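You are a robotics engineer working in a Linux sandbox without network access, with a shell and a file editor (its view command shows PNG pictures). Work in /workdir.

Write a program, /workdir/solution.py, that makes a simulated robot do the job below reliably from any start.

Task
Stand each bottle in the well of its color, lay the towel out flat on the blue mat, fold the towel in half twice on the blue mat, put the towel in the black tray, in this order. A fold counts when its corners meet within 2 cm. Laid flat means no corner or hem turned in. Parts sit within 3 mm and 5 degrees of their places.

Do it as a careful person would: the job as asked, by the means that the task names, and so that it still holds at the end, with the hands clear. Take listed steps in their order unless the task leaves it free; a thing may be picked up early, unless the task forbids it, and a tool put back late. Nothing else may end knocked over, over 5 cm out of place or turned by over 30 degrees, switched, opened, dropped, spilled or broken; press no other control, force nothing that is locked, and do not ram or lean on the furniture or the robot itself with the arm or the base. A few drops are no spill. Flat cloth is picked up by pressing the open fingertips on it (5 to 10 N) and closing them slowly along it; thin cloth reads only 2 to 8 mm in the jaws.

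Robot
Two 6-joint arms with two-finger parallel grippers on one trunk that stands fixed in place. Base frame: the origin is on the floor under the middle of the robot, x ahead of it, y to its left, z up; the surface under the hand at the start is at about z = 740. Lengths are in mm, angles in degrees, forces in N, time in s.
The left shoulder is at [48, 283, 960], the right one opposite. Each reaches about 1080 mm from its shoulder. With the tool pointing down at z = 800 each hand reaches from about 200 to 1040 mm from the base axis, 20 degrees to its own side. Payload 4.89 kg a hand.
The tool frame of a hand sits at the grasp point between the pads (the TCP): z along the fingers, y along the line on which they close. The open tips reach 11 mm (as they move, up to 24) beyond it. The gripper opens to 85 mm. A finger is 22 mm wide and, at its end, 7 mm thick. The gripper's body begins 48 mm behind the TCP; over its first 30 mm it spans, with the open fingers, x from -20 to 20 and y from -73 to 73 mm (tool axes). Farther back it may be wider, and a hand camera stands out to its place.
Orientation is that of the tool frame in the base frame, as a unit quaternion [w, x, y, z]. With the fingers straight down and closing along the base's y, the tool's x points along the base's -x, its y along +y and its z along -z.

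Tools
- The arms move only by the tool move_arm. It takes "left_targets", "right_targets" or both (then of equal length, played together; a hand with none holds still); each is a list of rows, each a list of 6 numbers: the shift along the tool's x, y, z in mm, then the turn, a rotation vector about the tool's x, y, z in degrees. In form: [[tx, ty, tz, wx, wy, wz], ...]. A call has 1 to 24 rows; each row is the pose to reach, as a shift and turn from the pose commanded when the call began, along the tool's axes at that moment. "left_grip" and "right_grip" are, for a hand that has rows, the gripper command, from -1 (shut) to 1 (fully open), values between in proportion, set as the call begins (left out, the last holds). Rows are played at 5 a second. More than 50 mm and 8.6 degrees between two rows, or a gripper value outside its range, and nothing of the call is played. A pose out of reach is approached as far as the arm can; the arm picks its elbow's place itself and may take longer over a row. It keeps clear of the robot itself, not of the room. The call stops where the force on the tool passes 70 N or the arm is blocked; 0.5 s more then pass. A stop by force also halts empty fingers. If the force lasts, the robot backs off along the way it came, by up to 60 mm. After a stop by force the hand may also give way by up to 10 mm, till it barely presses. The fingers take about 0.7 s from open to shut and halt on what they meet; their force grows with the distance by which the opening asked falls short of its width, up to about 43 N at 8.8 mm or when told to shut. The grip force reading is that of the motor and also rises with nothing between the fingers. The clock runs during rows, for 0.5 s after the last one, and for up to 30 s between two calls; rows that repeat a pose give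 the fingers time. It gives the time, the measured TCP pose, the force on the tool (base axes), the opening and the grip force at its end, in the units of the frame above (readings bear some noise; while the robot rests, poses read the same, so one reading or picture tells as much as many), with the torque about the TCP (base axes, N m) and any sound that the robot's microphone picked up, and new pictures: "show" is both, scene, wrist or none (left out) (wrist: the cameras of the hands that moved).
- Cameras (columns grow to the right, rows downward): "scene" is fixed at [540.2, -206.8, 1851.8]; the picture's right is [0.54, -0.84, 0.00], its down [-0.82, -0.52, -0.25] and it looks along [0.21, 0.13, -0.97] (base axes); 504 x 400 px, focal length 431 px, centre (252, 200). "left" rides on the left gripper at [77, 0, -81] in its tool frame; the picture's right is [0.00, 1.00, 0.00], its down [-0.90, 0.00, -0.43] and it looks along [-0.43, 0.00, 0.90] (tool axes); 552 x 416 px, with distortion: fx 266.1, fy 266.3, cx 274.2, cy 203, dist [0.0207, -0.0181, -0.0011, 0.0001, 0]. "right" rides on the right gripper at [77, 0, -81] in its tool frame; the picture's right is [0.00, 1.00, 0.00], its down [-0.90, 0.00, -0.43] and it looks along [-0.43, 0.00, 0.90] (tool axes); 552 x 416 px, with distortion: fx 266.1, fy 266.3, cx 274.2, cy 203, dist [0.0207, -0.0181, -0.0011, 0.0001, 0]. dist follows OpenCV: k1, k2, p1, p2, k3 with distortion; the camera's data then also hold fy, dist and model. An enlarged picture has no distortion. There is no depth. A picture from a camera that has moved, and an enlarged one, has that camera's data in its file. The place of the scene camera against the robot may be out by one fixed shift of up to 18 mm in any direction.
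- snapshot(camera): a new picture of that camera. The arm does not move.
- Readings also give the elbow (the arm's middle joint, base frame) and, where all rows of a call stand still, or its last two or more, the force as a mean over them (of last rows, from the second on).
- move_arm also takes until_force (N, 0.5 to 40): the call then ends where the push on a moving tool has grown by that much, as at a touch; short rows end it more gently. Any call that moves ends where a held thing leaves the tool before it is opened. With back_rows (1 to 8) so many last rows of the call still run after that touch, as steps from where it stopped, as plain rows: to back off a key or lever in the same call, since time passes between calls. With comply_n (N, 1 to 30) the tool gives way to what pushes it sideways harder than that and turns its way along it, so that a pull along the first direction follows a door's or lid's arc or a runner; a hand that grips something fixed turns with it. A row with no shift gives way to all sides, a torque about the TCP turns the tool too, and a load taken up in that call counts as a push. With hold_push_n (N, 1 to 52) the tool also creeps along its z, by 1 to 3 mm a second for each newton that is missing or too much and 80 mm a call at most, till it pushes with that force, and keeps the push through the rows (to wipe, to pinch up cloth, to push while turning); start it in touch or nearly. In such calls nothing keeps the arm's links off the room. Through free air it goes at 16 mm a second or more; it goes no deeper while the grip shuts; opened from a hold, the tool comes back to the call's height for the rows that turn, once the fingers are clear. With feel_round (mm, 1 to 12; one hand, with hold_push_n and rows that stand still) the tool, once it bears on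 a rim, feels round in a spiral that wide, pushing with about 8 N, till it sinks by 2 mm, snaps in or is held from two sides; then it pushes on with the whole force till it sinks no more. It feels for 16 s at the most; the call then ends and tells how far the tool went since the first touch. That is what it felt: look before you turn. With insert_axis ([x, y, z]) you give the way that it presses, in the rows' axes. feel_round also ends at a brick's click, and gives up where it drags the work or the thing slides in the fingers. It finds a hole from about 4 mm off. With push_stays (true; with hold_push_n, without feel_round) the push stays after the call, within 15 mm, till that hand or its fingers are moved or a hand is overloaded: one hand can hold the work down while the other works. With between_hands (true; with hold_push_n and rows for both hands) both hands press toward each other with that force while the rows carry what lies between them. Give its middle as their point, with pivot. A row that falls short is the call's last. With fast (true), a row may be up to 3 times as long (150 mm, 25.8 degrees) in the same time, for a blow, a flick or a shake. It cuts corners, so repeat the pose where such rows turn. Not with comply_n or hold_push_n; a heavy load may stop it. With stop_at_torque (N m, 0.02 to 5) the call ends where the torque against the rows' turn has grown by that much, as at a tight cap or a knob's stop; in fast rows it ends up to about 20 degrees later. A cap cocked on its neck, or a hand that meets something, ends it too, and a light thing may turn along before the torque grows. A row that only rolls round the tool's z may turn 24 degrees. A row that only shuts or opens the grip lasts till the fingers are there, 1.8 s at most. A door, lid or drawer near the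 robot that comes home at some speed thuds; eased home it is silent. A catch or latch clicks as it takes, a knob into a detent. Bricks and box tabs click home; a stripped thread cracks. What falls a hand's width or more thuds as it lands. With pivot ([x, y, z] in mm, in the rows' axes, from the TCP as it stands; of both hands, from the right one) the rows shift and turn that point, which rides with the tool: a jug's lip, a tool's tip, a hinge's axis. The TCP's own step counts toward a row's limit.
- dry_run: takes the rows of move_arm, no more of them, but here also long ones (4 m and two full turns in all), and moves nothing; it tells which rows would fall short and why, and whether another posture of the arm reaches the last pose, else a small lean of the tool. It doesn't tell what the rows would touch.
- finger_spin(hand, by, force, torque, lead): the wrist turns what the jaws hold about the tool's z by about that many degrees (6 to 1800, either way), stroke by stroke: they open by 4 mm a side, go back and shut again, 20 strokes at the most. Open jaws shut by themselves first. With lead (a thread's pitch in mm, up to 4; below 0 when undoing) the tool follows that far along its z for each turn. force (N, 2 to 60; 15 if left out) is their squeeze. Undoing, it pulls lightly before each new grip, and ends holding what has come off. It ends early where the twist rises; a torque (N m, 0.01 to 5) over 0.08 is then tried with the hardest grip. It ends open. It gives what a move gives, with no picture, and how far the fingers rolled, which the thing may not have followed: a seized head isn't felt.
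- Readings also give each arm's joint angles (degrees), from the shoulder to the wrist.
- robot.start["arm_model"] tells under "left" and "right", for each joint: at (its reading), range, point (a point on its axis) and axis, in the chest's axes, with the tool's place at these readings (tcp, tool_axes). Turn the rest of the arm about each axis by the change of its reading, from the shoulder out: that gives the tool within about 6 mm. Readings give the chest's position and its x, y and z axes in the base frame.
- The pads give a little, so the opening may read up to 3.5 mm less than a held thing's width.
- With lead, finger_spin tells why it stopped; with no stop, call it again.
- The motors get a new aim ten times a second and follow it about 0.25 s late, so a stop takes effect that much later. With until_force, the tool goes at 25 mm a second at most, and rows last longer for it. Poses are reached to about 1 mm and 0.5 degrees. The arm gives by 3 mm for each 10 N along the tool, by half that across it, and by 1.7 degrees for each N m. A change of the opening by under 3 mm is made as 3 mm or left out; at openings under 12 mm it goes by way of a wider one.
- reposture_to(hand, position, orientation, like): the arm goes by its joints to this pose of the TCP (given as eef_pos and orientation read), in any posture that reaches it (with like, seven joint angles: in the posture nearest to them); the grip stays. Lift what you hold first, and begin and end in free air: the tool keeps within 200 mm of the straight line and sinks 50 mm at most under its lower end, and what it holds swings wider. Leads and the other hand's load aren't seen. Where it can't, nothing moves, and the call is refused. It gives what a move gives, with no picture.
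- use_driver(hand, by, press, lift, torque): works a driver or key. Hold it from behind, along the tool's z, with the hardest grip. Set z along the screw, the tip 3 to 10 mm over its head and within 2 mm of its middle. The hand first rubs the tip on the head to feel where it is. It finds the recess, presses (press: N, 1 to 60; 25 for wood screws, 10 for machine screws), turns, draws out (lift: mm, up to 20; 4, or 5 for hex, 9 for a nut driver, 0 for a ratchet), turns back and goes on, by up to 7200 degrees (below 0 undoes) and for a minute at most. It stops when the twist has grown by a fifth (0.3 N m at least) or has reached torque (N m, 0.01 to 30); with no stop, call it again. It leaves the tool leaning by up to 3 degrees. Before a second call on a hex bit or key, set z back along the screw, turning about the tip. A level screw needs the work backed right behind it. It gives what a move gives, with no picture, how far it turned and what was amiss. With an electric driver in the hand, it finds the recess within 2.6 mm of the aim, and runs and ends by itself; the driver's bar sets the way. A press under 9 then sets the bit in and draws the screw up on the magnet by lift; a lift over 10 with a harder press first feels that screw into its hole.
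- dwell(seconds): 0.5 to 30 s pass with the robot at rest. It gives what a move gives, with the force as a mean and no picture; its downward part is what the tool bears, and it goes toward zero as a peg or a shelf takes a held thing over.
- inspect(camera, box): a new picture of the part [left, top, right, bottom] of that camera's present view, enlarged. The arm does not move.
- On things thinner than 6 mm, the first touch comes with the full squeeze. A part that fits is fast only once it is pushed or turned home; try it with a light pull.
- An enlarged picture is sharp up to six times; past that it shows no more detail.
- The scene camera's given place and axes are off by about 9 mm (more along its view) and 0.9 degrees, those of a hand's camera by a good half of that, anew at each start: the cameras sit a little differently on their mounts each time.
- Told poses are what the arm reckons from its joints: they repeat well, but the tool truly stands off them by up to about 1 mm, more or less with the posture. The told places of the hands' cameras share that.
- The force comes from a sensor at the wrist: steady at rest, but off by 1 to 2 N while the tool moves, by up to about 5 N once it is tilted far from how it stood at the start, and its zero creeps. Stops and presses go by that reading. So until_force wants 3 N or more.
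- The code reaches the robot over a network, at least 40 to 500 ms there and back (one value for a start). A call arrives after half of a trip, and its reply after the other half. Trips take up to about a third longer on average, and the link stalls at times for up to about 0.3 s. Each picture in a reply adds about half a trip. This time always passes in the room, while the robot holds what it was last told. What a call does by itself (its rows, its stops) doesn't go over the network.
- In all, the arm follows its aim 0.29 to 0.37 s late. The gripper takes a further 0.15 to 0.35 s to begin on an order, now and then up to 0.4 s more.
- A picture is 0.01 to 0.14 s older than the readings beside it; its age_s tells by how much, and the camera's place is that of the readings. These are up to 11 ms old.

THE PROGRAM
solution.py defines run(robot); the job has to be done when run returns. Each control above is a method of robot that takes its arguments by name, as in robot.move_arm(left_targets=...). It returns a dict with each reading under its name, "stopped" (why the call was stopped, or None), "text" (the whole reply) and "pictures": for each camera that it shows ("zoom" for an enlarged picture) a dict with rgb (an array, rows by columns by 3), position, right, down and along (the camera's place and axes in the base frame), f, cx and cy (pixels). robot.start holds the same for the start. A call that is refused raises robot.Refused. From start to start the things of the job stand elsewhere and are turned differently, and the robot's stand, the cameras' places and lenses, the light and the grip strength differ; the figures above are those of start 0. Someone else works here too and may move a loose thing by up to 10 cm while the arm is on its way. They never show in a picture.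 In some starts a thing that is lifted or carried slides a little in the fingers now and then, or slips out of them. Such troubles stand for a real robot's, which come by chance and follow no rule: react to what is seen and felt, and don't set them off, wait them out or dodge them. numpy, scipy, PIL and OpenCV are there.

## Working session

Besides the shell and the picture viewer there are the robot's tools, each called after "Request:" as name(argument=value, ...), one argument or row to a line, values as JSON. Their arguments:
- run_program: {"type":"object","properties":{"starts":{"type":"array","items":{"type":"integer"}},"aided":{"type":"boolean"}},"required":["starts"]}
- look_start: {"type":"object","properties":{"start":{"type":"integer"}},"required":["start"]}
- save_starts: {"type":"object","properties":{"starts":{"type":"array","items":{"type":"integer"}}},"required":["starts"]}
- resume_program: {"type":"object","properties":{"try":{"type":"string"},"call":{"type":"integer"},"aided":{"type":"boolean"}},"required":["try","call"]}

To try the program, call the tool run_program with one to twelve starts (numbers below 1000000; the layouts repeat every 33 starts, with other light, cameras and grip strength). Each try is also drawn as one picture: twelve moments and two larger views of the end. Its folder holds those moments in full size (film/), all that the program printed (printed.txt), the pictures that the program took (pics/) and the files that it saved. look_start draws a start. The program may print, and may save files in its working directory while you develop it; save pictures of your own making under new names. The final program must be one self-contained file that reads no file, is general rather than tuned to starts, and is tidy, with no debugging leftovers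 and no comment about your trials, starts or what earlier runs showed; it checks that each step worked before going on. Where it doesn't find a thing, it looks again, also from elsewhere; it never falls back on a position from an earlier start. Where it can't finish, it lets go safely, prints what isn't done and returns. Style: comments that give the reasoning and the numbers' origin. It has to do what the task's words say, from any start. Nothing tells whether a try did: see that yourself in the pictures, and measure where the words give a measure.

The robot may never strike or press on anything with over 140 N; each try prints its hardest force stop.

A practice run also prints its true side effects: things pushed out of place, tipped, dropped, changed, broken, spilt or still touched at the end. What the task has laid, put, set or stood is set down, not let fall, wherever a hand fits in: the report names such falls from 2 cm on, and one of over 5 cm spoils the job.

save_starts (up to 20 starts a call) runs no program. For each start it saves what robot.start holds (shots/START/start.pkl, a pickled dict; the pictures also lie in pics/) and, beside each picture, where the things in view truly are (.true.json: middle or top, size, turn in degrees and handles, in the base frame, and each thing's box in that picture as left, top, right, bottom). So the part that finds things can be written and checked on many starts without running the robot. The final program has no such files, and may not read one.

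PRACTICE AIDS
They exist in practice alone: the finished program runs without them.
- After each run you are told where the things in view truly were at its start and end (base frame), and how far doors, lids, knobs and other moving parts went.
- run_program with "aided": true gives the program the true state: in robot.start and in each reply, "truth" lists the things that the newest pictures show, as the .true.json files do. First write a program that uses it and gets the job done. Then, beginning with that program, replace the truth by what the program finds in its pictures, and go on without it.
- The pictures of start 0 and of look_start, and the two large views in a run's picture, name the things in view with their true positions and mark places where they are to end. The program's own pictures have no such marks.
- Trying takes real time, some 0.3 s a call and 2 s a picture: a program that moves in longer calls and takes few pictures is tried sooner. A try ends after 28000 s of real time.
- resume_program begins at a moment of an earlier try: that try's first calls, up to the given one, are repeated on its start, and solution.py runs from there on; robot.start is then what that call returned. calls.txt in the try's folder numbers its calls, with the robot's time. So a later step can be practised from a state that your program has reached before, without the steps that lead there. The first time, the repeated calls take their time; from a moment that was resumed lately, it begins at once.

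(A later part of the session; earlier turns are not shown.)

Request:
run_program(
  starts=[0],
  aided=true,
)

```text
start 0: the program ran to its end; ended at 13 s after 10 calls; force stops 0; side effects: none; picture: runs/003_start0/film.png
truly, at the start (base frame, mm): color wheel caddy middle [679.0, -420.0, 758.0], turned 174.0 degrees; white squeeze bottle middle [763.0, 25.0, 798.0], turned 161.0 degrees; red squeeze bottle middle [891.0, -103.0, 798.0], turned -124.0 degrees; orange squeeze bottle middle [690.0, -121.0, 798.0], turned 110.0 degrees; yellow squeeze bottle middle [929.0, 96.0, 798.0], turned 71.0 degrees; green squeeze bottle middle [799.0, 85.0, 798.0], turned 108.0 degrees; blue squeeze bottle middle [785.0, -202.0, 798.0], turned -51.0 degrees; purple squeeze bottle middle [769.0, -78.0, 798.0], turned 33.0 degrees; towel middle [829.0, 377.0, 761.0], its own corners [[791.0, 335.0, 741.0], [929.0, 346.0, 754.0], [869.0, 404.0, 753.0], [686.0, 426.0, 741.0]], 27% lying open; blue mat top [815.0, -15.0, 742.0], turned -90.0 degrees; linen tray top [910.0, -429.0, 744.0], turned -101.0 degrees
truly, at the end (base frame, mm): color wheel caddy middle [679.0, -420.0, 758.0], turned 174.0 degrees; white squeeze bottle middle [763.0, 25.0, 798.0], turned 161.0 degrees; red squeeze bottle middle [891.0, -103.0, 798.0], turned -124.0 degrees; orange squeeze bottle middle [690.0, -121.0, 798.0], turned 110.0 degrees; yellow squeeze bottle middle [929.0, 96.0, 798.0], turned 71.0 degrees; green squeeze bottle middle [799.0, 85.0, 798.0], turned 108.0 degrees; blue squeeze bottle middle [785.0, -202.0, 798.0], turned -51.0 degrees; purple squeeze bottle middle [769.0, -78.0, 798.0], turned 33.0 degrees; towel middle [829.0, 377.0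, 761.0], its own corners [[791.0, 335.0, 741.0], [929.0, 346.0, 754.0], [869.0, 404.0, 753.0], [686.0, 426.0, 741.0]], 27% lying open; blue mat top [815.0, -15.0, 742.0], turned -90.0 degrees; linen tray top [910.0, -429.0, 744.0], turned -101.0 degrees
.0]
right_ft_torque: [-0.03, -0.08, 0.0]
right_width: 85.3
right_grasp_force: 0.1
right_joint angles: [-12.4, 23.8, 0.0, 98.0, 121.7, 90.2, -12.6]
right_elbow: [229.1, -449.9, 1349.1]
left joints allow a turn about the tool's z of: [160.0, -180.0]
right joints allow a turn about the tool's z of: [180.0, -160.0]
chest position: [-0.2, -0.2, 960.1]
chest axes: [[1.0, 0.0, 0.0], [0.0, 1.0, 0.0001], [0.0, -0.0001, 1.0]]
{'left': [np.float64(829.0), np.float64(377.0), 960], 'right': [np.float64(679.0), np.float64(-420.0), 900]}
{'position': array([ 602. , -419.8,  982.7]), 'right': array([-0.0023,  1.    , -0.001 ]), 'down': array([0.9031, 0.0026, 0.4293]), 'along': array([ 4.293e-01,  1.000e-04, -9.031e-01]), 'f': 534.5, 'cx': 272.4, 'cy': 305.8, 'age_s': 0.021, 'rgb': (417, 552, 3)}
2.01 times; it has an f, cx and cy of its own
clock: 8.6
left_eef_pos: [619.3, 250.0, 999.0]
left_orientation: [0.001, -0.001, 1.0, 0.002]
left_force: [0.1, 0.8, 0.1]
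left_ft_torque: [-0.12, 0.02, 0.0]
left_width: 85.3
left_grasp_force: 0.0
left_joint angles: [3.7, 13.6, 0.0, 96.1, 109.9, 90.2, 3.8]
left_elbow: [158.9, 406.9, 1373.1]
right_eef_pos: [640.6, -119.8, 930.3]
right_orientation: [0.26, 0.0, 0.966, -0.002]
right_force: [1.9, -2.0, -1.8]
right_ft_torque: [0.26, 0.04, 0.14]
right_width: 85.3
right_grasp_force: 0.1
right_joint angles: [19.1, 21.4, 0.0, 110.9, 161.0, 99.7, 16.7]
right_elbow: [204.0, -363.0, 1355.9]
left joints allow a turn about the tool's z of: [170.0, -170.0]
right joints allow a turn about the tool's z of: [150.0, -190.0]
chest position: [-0.2, -0.1, 960.1]
chest axes: [[1.0, 0.0001, 0.0], [-0.0001, 1.0, 0.0], [0.0, 0.0, 1.0]]
{'left': [620, 250, 1000], 'right': [640, -120, 930]}
clock: 11.7
left_eef_pos: [619.6, 250.0, 998.8]
left_orientation: [0.001, -0.001, 1.0, 0.002]
left_force: [0.0, 1.1, -0.4]
left_ft_torque: [-0.15, 0.01, 0.01]
left_width: 85.3
left_grasp_force: 0.1
left_joint angles: [3.7, 13.7, 0.0, 96.1, 109.8, 90.2, 3.8]
left_elbow: [160.1, 406.0, 1373.0]
right_eef_pos: [560.0, -119.8, 800.4]
right_orientation: [0.462, 0.002, 0.887, 0.002]
right_force: [3.7, -3.0, -2.8]
right_ft_torque: [0.29, -0.12, 0.36]
right_width: 85.3
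right_grasp_force: 0.1
right_joint angles: [26.5, 46.8, 0.0, 128.5, 227.2, 111.4, 16.3]
right_elbow: [333.8, -274.8, 1250.8]
right joints allow a turn about the tool's z of: [160.0, -190.0]
chest position: [-0.2, -0.0, 960.1]
chest axes: [[1.0, 0.0, 0.0], [0.0, 1.0, -0.0001], [0.0, 0.0001, 1.0]]
{'right': [560, -120, 800]}
```

```bash
cd /workdir; ls -R runs/003_start0; cat runs/003_start0/calls.txt; head -c 3000 runs/003_start0/printed.txt; cat > dev/mont.py <<'EOF'
import sys
from PIL import Image, ImageDraw
def mont(out, files, cols=3, scale=1.0):
    ims=[Image.open(f).convert('RGB') for f in files]
    ims=[im.resize((int(im.width*scale),int(im.height*scale)),Image.LANCZOS) if scale!=1 else im for im in ims]
    w=max(i.width for i in ims); h=max(i.height for i in ims)
    rows=(len(ims)+cols-1)//cols
    W=Image.new('RGB',(w*min(cols,len(ims)),h*rows))
    for j,(im,f) in enumerate(zip(ims,files)):
        ImageDraw.Draw(im).text((3,3),'/'.join(f.split('/')[-1:]),fill=(255,0,255))
        W.paste(im,((j%cols)*w,(j//cols)*h))
    W.save(out)
if __name__=='__main__':
    mont('/workdir/pics/m.png',sys.argv[3:],int(sys.argv[1]),float(sys.argv[2]))
EOF
python3 dev/mont.py 3 1 $(ls runs/003_start0/pics/*.png | grep -v 000_ | grep -v scene)
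```

```text
runs/003_start0:
calls.txt
film
film.png
pics
printed.txt
solution.py

runs/003_start0/film:
00_0s.png
01_0s.png
02_2s.png
03_2s.png
04_5s.png
05_5s.png
06_9s.png
07_9s.png
08_12s.png
09_12s.png
10_13s.png
11_13s.png

runs/003_start0/pics:
000_left.json
000_left.png
000_right.json
000_right.png
000_scene.json
000_scene.png
001_left.json
001_left.png
001_right.json
001_right.png
001_scene.json
001_scene.png
002_zoom.json
002_zoom.png
003_zoom.json
003_zoom.png
004_left.json
004_left.png
004_right.json
004_right.png
004_scene.json
004_scene.png
005_zoom.json
005_zoom.png
006_left.json
006_left.png
006_right.json
006_right.png
006_scene.json
006_scene.png
007_zoom.json
007_zoom.png
008_zoom.json
008_zoom.png
009_right.json
009_right.png
009_scene.json
009_scene.png
010_zoom.json
010_zoom.png
1 2.1 s move_arm
2 2.8 s inspect
3 3.2 s inspect
4 5.2 s move_arm
5 5.9 s inspect
6 8.6 s move_arm
7 9.3 s inspect
8 9.8 s inspect
9 11.7 s move_arm
10 12.3 s inspect
{'color wheel caddy': {'name': 'color wheel caddy', 'centre': [679.0, -420.0, 758.0], 'size': [170.0, 156.0, 36.0], 'yaw': 174.0, 'tilt': 0, 'foot_top_z': [740.0, 776.0]}, 'white squeeze bottle': {'name': 'white squeeze bottle', 'centre': [763.0, 25.0, 798.0], 'size': [34.0, 34.0, 112.0], 'yaw': 161.0, 'tilt': 0, 'foot_top_z': [742.0, 854.0]}, 'red squeeze bottle': {'name': 'red squeeze bottle', 'centre': [891.0, -103.0, 798.0], 'size': [34.0, 34.0, 112.0], 'yaw': -124.0, 'tilt': 0, 'foot_top_z': [742.0, 854.0]}, 'orange squeeze bottle': {'name': 'orange squeeze bottle', 'centre': [690.0, -121.0, 798.0], 'size': [34.0, 34.0, 112.0], 'yaw': 110.0, 'tilt': 0, 'foot_top_z': [742.0, 854.0]}, 'yellow squeeze bottle': {'name': 'yellow squeeze bottle', 'centre': [929.0, 96.0, 798.0], 'size': [34.0, 34.0, 112.0], 'yaw':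 71.0, 'tilt': 0, 'foot_top_z': [742.0, 854.0]}, 'green squeeze bottle': {'name': 'green squeeze bottle', 'centre': [799.0, 85.0, 798.0], 'size': [34.0, 34.0, 112.0], 'yaw': 108.0, 'tilt': 0, 'foot_top_z': [742.0, 854.0]}, 'blue squeeze bottle': {'name': 'blue squeeze bottle', 'centre': [785.0, -202.0, 798.0], 'size': [34.0, 34.0, 112.0], 'yaw': -51.0, 'tilt': 0, 'foot_top_z': [742.0, 854.0]}, 'purple squeeze bottle': {'name': 'purple squeeze bottle', 'centre': [769.0, -78.0, 798.0], 'size': [34.0, 34.0, 112.0], 'yaw': 33.0, 'tilt': 0, 'foot_top_z': [742.0, 854.0]}, 'towel': {'name': 'towel', 'centre': [829.0, 377.0, 761.0], 'corners': [[841.0, 284.0, 741.0], [929.0, 346.0, 754.0], [822.0, 484.0, 764.0], [686.0, 426.0, 741.0]], 'top_z': 804.0, 'own_corners': [[791.0, 335.0, 741.0], [929.0, 346.0, 754.0], [869.0, 404.0, 753.0], [686.0, 426.0, 741.0]], 'lies_open': 0.27}, 'blue mat': {'name': 'blue mat', 'top': [815.0, -15.0, 742.0], 'size': [450.0, 380.0], 'yaw': -90.0}, 'linen tray': {'name': 'linen tray', 'top': [910.0, -429.0, 744.0], 'size': [244.0, 194.0], 'yaw': -101.0}}
clock: 2.1
left_eef_pos: [738.3, 377.6, 960.1]
left_orientation: [-0.217, 0.001, 0.976, -0.001]
left_force: [-0.4, 0.0, -0.7]
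left_ft_torque: [0.0, 0.0, 0.02]
left_width: 85.3
left_grasp_force: 0.0
left_joint angles: [-6.8, 43.1, 0.0, 54.0, 72.2, 92.8, -6.3]
left_elbow: [349.0, 446.9, 1270.0]
right_eef_pos: [589.3, -420.0, 929.7]
right_orientation: [-0.216, 0.0, 0.976, 0.002]
right_force: [-1.1, 1.5, 2.5]
right_ft_torque: [-0.22, -0.25, 0.1]
right_width: 85.3
right_grasp_force: 0.1
right_joint angles: [-12.3, 23.3, 0.0, 90.8, 89.6, 95.0, -11.2]
right_elbow: [225.9, -448.7, 1349.9]
left joints allow a turn about the tool's z of: [170.0, -180.0]
right joints allow a turn about the tool's z of: [180.0, -160.0]
chest position: [-0.1, -0.2, 960.1]
chest axes: [[1.0, 0.0, -0.0001], [0.0, 1.0, 0.0001], [0.0001, -0.0001, 1.0]]
{'left': [np.float64(739.0), np.float64(377.0), 960], 'right': [np.float64(589.0), np.float64(-420.0), 930]}
dict_keys(['stopped', 'text', 'clock', 'left_eef_pos', 'left_orientation', 'left_force', 'left_ft_torque', 'left_width', 'left_grasp_force', 'le
```

View /workdir/pics/m.png

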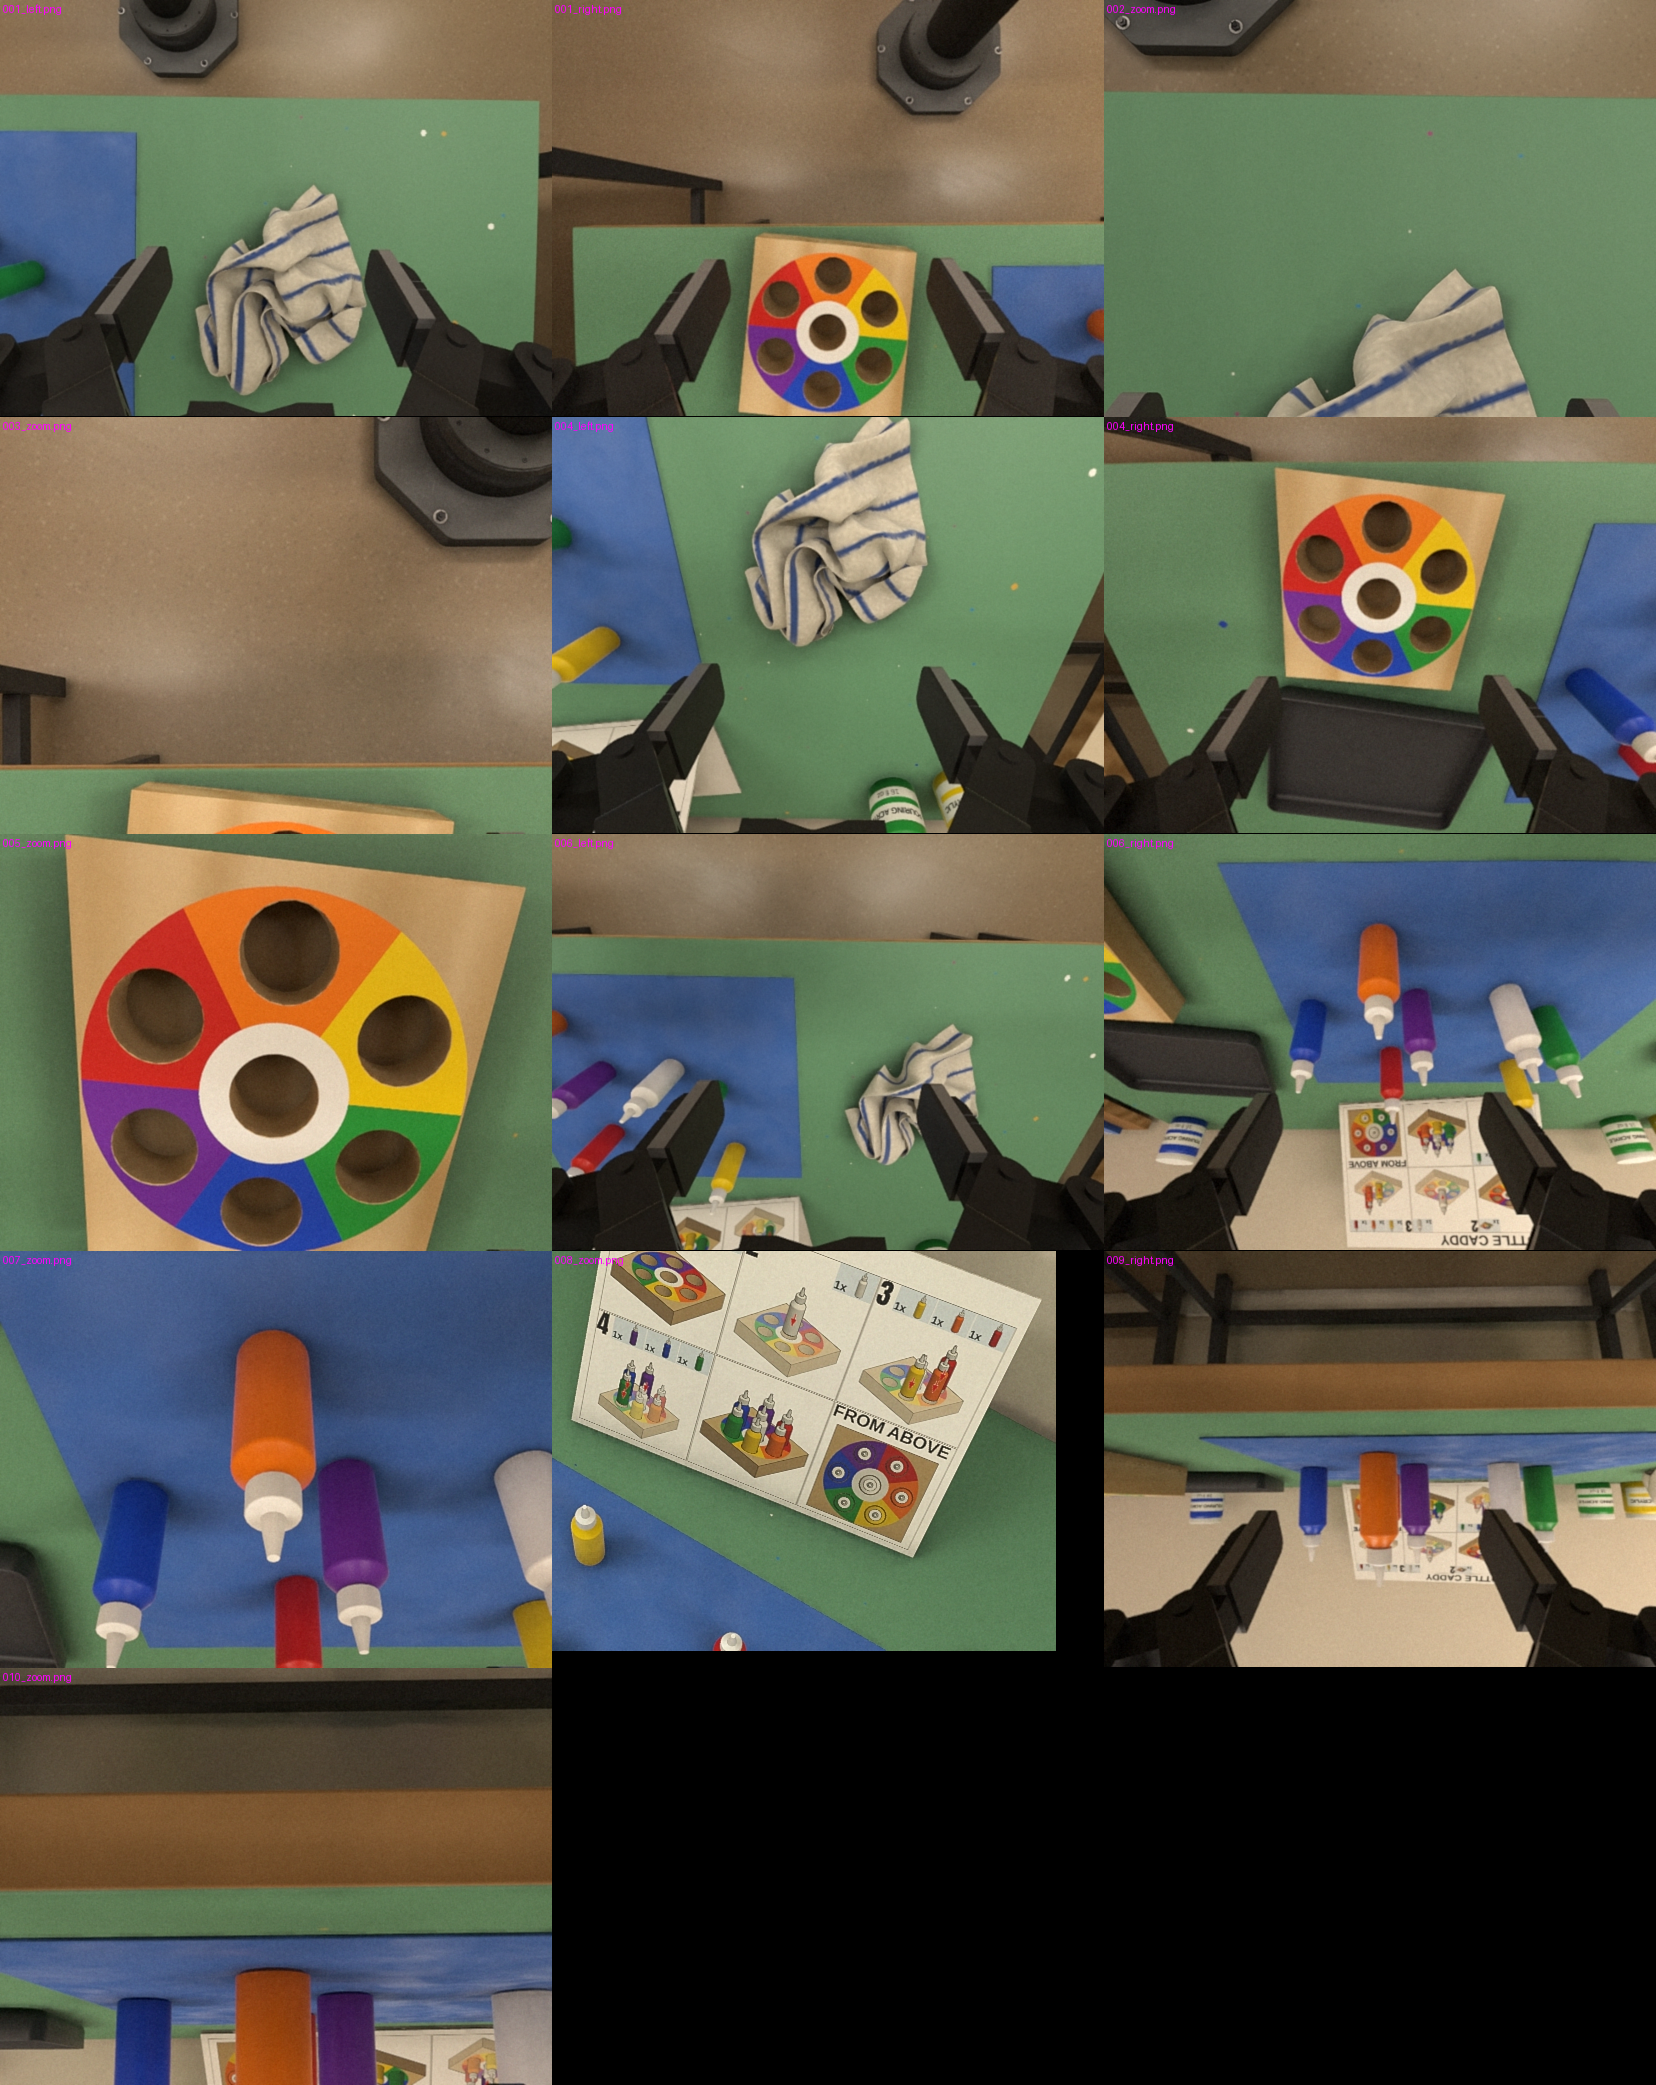

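```bash
cd /workdir && cat > dev/lib0.py <<'EOF'
import numpy as np, pickle, time
from scipy.spatial.transform import Rotation as Rot
np.set_printoptions(precision=1,suppress=True,linewidth=200)
def rot(q): return Rot.from_quat([q[1],q[2],q[3],q[0]]).as_matrix()
DOWN=np.array([[-1.,0,0],[0,1,0],[0,0,-1]])
def Rz(a): return Rot.from_euler('z',a,degrees=True).as_matrix()
def tool(yaw=0,tilt=0,toward=None):
    """fingers down, turned by yaw about the vertical, then leaned by tilt so that the tips point to heading toward"""
    if toward is None: toward=yaw
    ax=np.array([np.sin(np.radians(toward)),-np.cos(np.radians(toward)),0])
    return Rot.from_rotvec(ax*tilt,degrees=True).as_matrix()@Rz(yaw)@DOWN
def grip(w): return float(np.clip(w/85*2-1,-1,1))
class Bot:
    def __init__(s,robot):
        s.r=robot; s.last=robot.start; s.t0=time.time()
    def pose(s,h): return np.array(s.last[h+'_eef_pos']),rot(s.last[h+'_orientation'])
    def truth(s):
        return {t['name']:t for t in s.last['truth']}
    def say(s,tag=''):
        r=s.last
        print(f"[{r['clock']:.1f}s real {time.time()-s.t0:.0f}] {tag} stop={r['stopped']}",*[f"{h[0].upper()} {np.array(r[h+'_eef_pos'])} F{np.array(r[h+'_force'])} w{r[h+'_width']} g{r[h+'_grasp_force']}" for h in('left','right')])
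        extra=[l for l in r['text'].split('\n') if not l.startswith(('clock','left','right','chest'))]
        if extra: print('    ',extra)
    def go(s,left=None,right=None,step=45,turn=8,still=0,tag='',**kw):
        paths={h:(p if isinstance(p,list) else [p]) for h,p in(('left',left),('right',right)) if p is not None}
        cur={h:s.pose(h) for h in paths}; rows={h:[] for h in paths}
        for k in range(len(next(iter(paths.values())))):
            seg={}
            for h in paths:
                p,R=paths[h][k]
                if R is None: R=cur[h][1]
                if p is None: p=cur[h][0]
                seg[h]=(np.array(p,float)-cur[h][0],Rot.from_matrix(R@cur[h][1].T).as_rotvec(degrees=True))
            n=int(max(max(1,np.ceil(np.linalg.norm(d)/step),np.ceil(np.linalg.norm(w)/turn)) for d,w in seg.values()))
            for h,(d,w) in seg.items():
                rows[h]+=[(cur[h][0]+d*i/n,Rot.from_rotvec(w*i/n,degrees=True).as_matrix()@cur[h][1]) for i in range(1,n+1)]
                cur[h]=rows[h][-1]
        for h in rows: rows[h]+=[rows[h][-1]]*still
        base={h:s.pose(h) for h in paths}
        N=len(next(iter(rows.values()))); show=kw.pop('show',None)
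        for a in range(0,N,24):
            k=dict(kw)
            for h in rows:
                p0,R0=base[h]
                k[h+'_targets']=[[float(v) for v in np.r_[R0.T@(p-p0),Rot.from_matrix(R0.T@R).as_rotvec(degrees=True)]] for p,R in rows[h][a:a+24]]
                base[h]=rows[h][a:a+24][-1]
            if show and a+24>=N: k['show']=show
            s.last=s.r.move_arm(**k); s.say(tag)
            if s.last['stopped']: break
        return s.last
    def hold(s,h,n=1,**kw):
        s.last=s.r.move_arm(**{h+'_targets':[[0.]*6]*n},**kw); s.say('hold'); return s.last
EOF
cat > solution.py <<'EOF'
import sys; sys.path.insert(0,'/workdir/dev')
from lib0 import *
def run(robot):
    b=Bot(robot)
    T=b.truth(); tw=T['towel']
    c=np.array(tw['own_corners'][3]); m=np.array(tw['centre'])
    d=(m-c)[:2]; d/=np.linalg.norm(d); ang=np.degrees(np.arctan2(d[1],d[0]))
    g=c[:2]+d*20
    R=tool(ang)
    b.go(left=([*g,820],R),left_grip=grip(45),still=1,show='wrist')
    b.go(left=([*g,772],R))
    b.go(left=([*g,745],R),until_force=4,tag='touch',show='wrist')
    b.hold('left',3,hold_push_n=7)
    for w in (30,15,0):
        b.hold('left',2,hold_push_n=7,left_grip=grip(w))
    b.hold('left',1,show='wrist')
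    b.go(left=([*g,850],R),step=25,show='both')
    print(b.truth()['towel'])
    b.go(left=([750,300,1200],R),right=([650,-50,1000],tool(60,60)),step=40,still=4,show='both')
    print(b.truth()['towel'])
EOF
```

```text
(no output)
```

Request:
run_program(
  starts=[0],
  aided=true,
)

```text
start 0: the program ran to its end; ended at 23 s after 10 calls; force stops 0; side effects: drop towel is still touched; picture: runs/004_start0/film.png
truly, at the start (base frame, mm): color wheel caddy middle [679.0, -420.0, 758.0], turned 174.0 degrees; white squeeze bottle middle [763.0, 25.0, 798.0], turned 161.0 degrees; red squeeze bottle middle [891.0, -103.0, 798.0], turned -124.0 degrees; orange squeeze bottle middle [690.0, -121.0, 798.0], turned 110.0 degrees; yellow squeeze bottle middle [929.0, 96.0, 798.0], turned 71.0 degrees; green squeeze bottle middle [799.0, 85.0, 798.0], turned 108.0 degrees; blue squeeze bottle middle [785.0, -202.0, 798.0], turned -51.0 degrees; purple squeeze bottle middle [769.0, -78.0, 798.0], turned 33.0 degrees; towel middle [829.0, 377.0, 761.0], its own corners [[791.0, 335.0, 741.0], [929.0, 346.0, 754.0], [869.0, 404.0, 753.0], [686.0, 426.0, 741.0]], 27% lying open; blue mat top [815.0, -15.0, 742.0], turned -90.0 degrees; linen tray top [910.0, -429.0, 744.0], turned -101.0 degrees
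truly, at the end (base frame, mm): color wheel caddy middle [679.0, -420.0, 758.0], turned 174.0 degrees; white squeeze bottle middle [763.0, 25.0, 798.0], turned 161.0 degrees; red squeeze bottle middle [891.0, -103.0, 798.0], turned -124.0 degrees; orange squeeze bottle middle [690.0, -121.0, 798.0], turned 110.0 degrees; yellow squeeze bottle middle [929.0, 96.0, 798.0], turned 71.0 degrees; green squeeze bottle middle [799.0, 85.0, 798.0], turned 108.0 degrees; blue squeeze bottle middle [785.0, -202.0, 798.0], turned -51.0 degrees; purple squeeze bottle middle [769.0, -78.0, 798.0], turned 33.0 degrees; towel middle [776.0, 294.0, 993.0], its own corners [[747.0, 320.0, 869.0], [848.0, 283.0, 782.0], [780.0, 290.0, 940.0], [733.0, 305.0, 1181.0]], 16% lying open; blue mat top [815.0, -15.0, 742.0], turned -90.0 degrees; linen tray top [910.0, -429.0, 744.0], turned -101.0 degrees
[2.5s real 4]  stop=None L [704.5 419.8 820.1] F[-0.2 -0.2 -0.1] w45.2 g0.0 R [ 575.1 -245.8 1095.3] F[-0.4  0.   0.3] w85.3 g0.0
[4.0s real 6]  stop=None L [704.5 420.2 772.4] F[ 0.6  0.2 -0.2] w45.2 g0.0 R [ 575.1 -245.8 1095.3] F[-0.4  0.1  0.3] w85.3 g0.1
[5.7s real 12] touch stop=stopped in row 1 (left hand): the force on the tool changed by as much as was asked; the commanded pose now lies on the row's line, as far along as the tool got L [705.4 419.1 763.1] F[-0.6  0.5  2.3] w45.2 g0.3 R [ 575.1 -245.9 1095.3] F[-0.2  0.   0.2] w85.3 g0.1
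     ["stopped in row 1 (left hand): the force on the tool changed by as much as was asked; the commanded pose now lies on the row's line, as far along as the tool got"]
[7.4s real 17] hold stop=None L [705.4 419.2 762.8] F[-1.6  0.3  6.5] w45.5 g0.6 R [ 574.9 -245.9 1095.3] F[-0.3  0.3  0.5] w85.3 g0.2
[10.2s real 26] hold stop=None L [705.9 419.4 764.5] F[0.4 1.6 7.6] w29.9 g0.5 R [ 574.9 -245.9 1095.3] F[-0.2  0.   0. ] w85.3 g0.0
[12.4s real 32] hold stop=None L [705.7 419.6 765.2] F[0.4 1.3 6.3] w14.8 g1.1 R [ 574.9 -245.9 1095.3] F[-0.1  0.   0.4] w85.3 g0.0
[14.6s real 41] hold stop=None L [705.8 419.4 765.1] F[0.3 1.3 6.5] w2.9 g43.0 R [ 574.9 -245.9 1095.3] F[-0.5  0.1  0.2] w85.3 g0.1
[15.8s real 46] hold stop=None L [705.8 419.4 765.1] F[0.1 1.5 6.3] w2.9 g42.4 R [ 574.9 -245.9 1095.3] F[-0.4 -0.1  0. ] w85.3 g0.0
[17.7s real 55]  stop=None L [704.5 419.7 847.4] F[-0.6  0.1 -0.8] w2.9 g42.7 R [ 575.1 -245.8 1095.3] F[0.1 0.4 0.3] w85.3 g0.0
{'name': 'towel', 'centre': [823.0, 381.0, 769.0], 'corners': [[841.0, 284.0, 741.0], [929.0, 346.0, 755.0], [854.0, 491.0, 744.0], [687.0, 426.0, 823.0]], 'top_z': 846.0, 'own_corners': [[790.0, 336.0, 741.0], [929.0, 346.0, 755.0], [871.0, 439.0, 761.0], [688.0, 425.0, 829.0]], 'lies_open': 0.27}
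[22.0s real 74]  stop=None L [ 749.7  299.9 1199.2] F[ 0.   0.  -0.9] w2.9 g42.9 R [650.1 -49.7 999.9] F[ 2.4 -1.  -1.3] w85.3 g0.1
{'name': 'towel', 'centre': [769.0, 289.0, 993.0], 'corners': [[728.0, 200.0, 871.0], [827.0, 236.0, 819.0], [768.0, 384.0, 898.0], [708.0, 358.0, 940.0]], 'top_z': 1198.0, 'own_corners': [[727.0, 289.0, 867.0], [822.0, 294.0, 778.0], [780.0, 285.0, 941.0], [733.0, 305.0, 1181.0]], 'lies_open': 0.15}
```

```bash
cd /workdir; R=$(ls -d runs/* | tail -1); echo $R; python3 dev/mont.py 3 1 $(ls $R/pics/*.png | grep -v 000_ )
```

```text
runs/004_start0
```

View /workdir/pics/m.png

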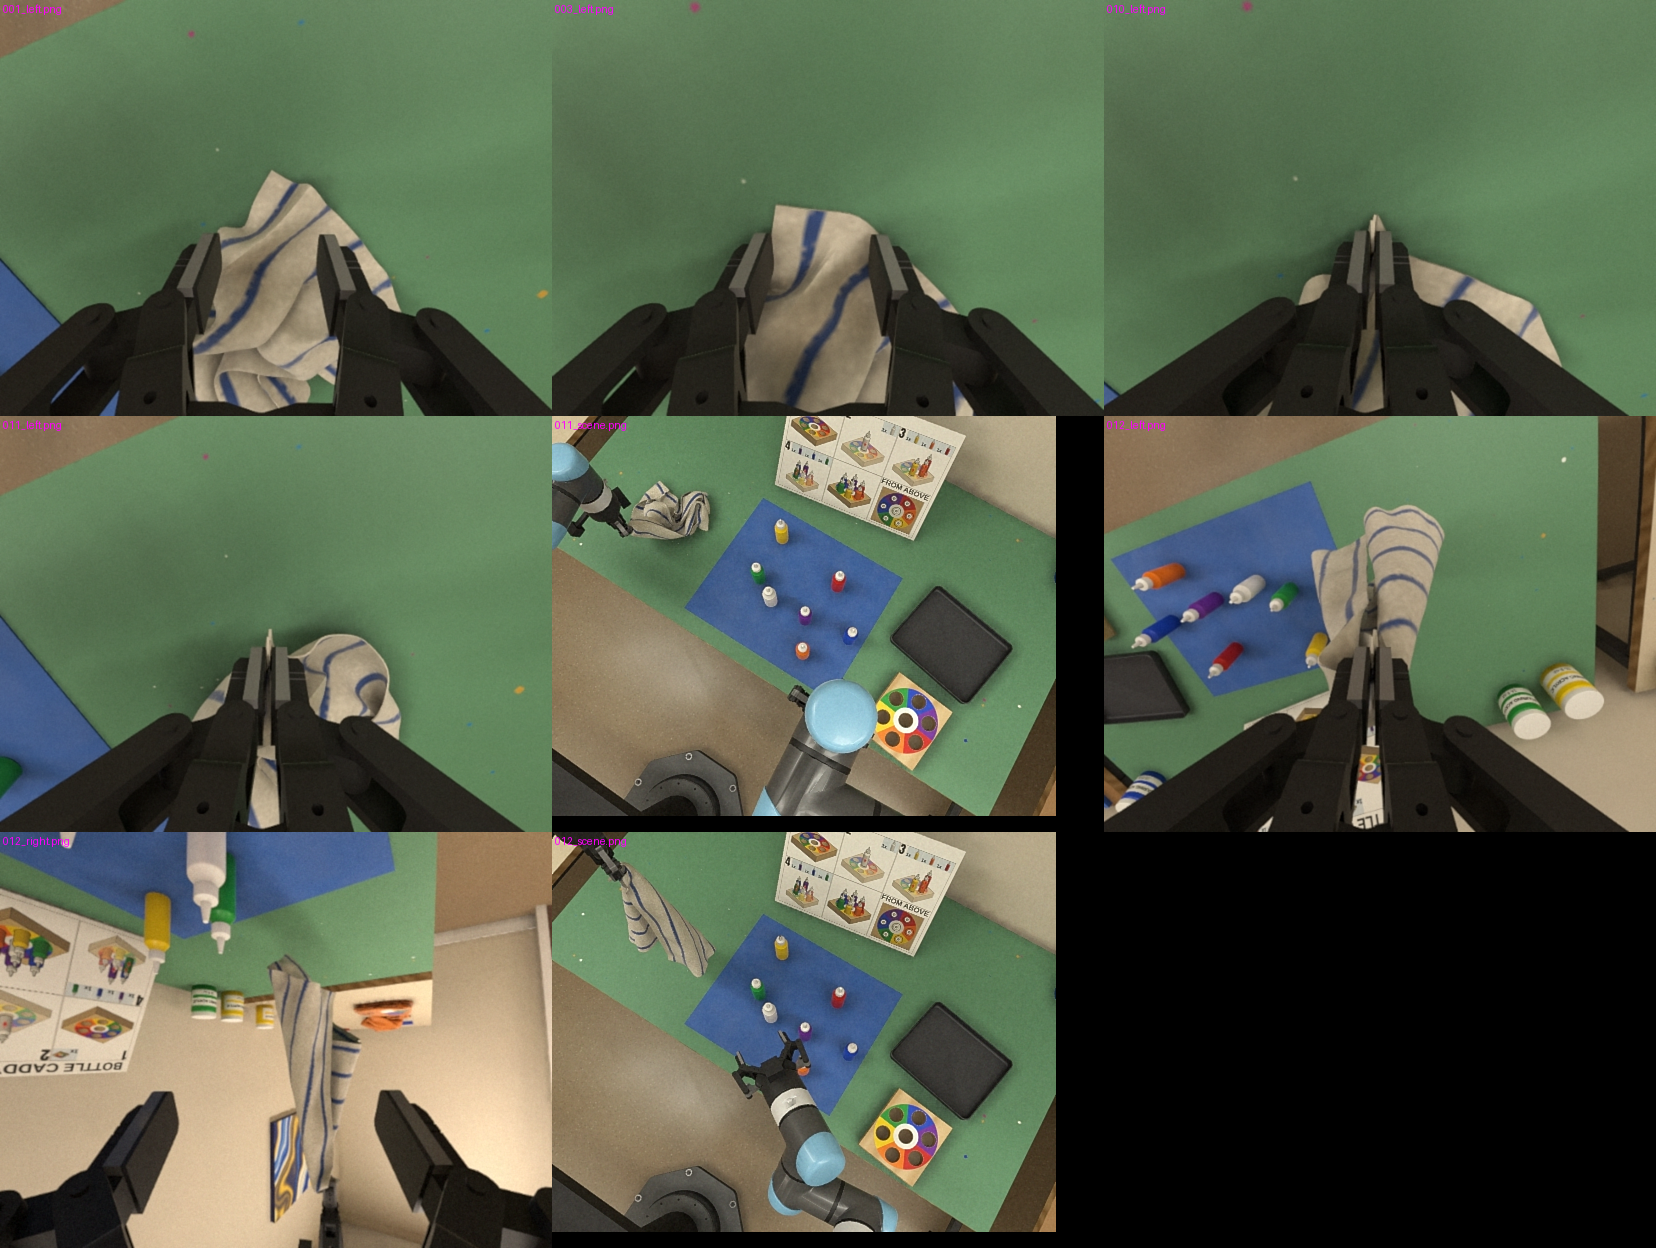

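```bash
cd /workdir && cat > solution.py <<'EOF'
import sys; sys.path.insert(0,'/workdir/dev')
from lib0 import *
def run(robot):
    b=Bot(robot)
    T=b.truth(); cd=np.array(T['color wheel caddy']['centre']); m=np.array(T['blue mat']['top'])
    out=[]
    def keep(r,tag): out.append((tag,r['pictures'],{k:v for k,v in r.items() if k not in('pictures',)}))
    keep(robot.start,'start')
    L=np.array([m[0]-60,m[1]+110])
    for i,(zl,yl,zr,yr) in enumerate([(1100,0,1020,0),(1000,-80,900,-80),(920,10,900,0),(1000,100,900,90)]):
        keep(b.go(left=([*L,zl],tool(yl)),right=([*cd[:2],zr],tool(yr)),still=2,show='wrist'),f'cal{i}')
    keep(b.go(left=([430,450,1000],tool(0)),right=([430,-450,1000],tool(0)),still=2,show='both'),'park')
    bs=sorted([t for n,t in T.items() if 'bottle' in n],key=lambda t:np.hypot(t['centre'][0]-60,t['centre'][1]+420))
    for t in bs[:3]:
        keep(b.go(right=([*t['centre'][:2],895],tool(20)),still=2,show='wrist'),t['name'])
    pickle.dump((T,out),open('data.pkl','wb'))
EOF
```

```text
(no output)
```

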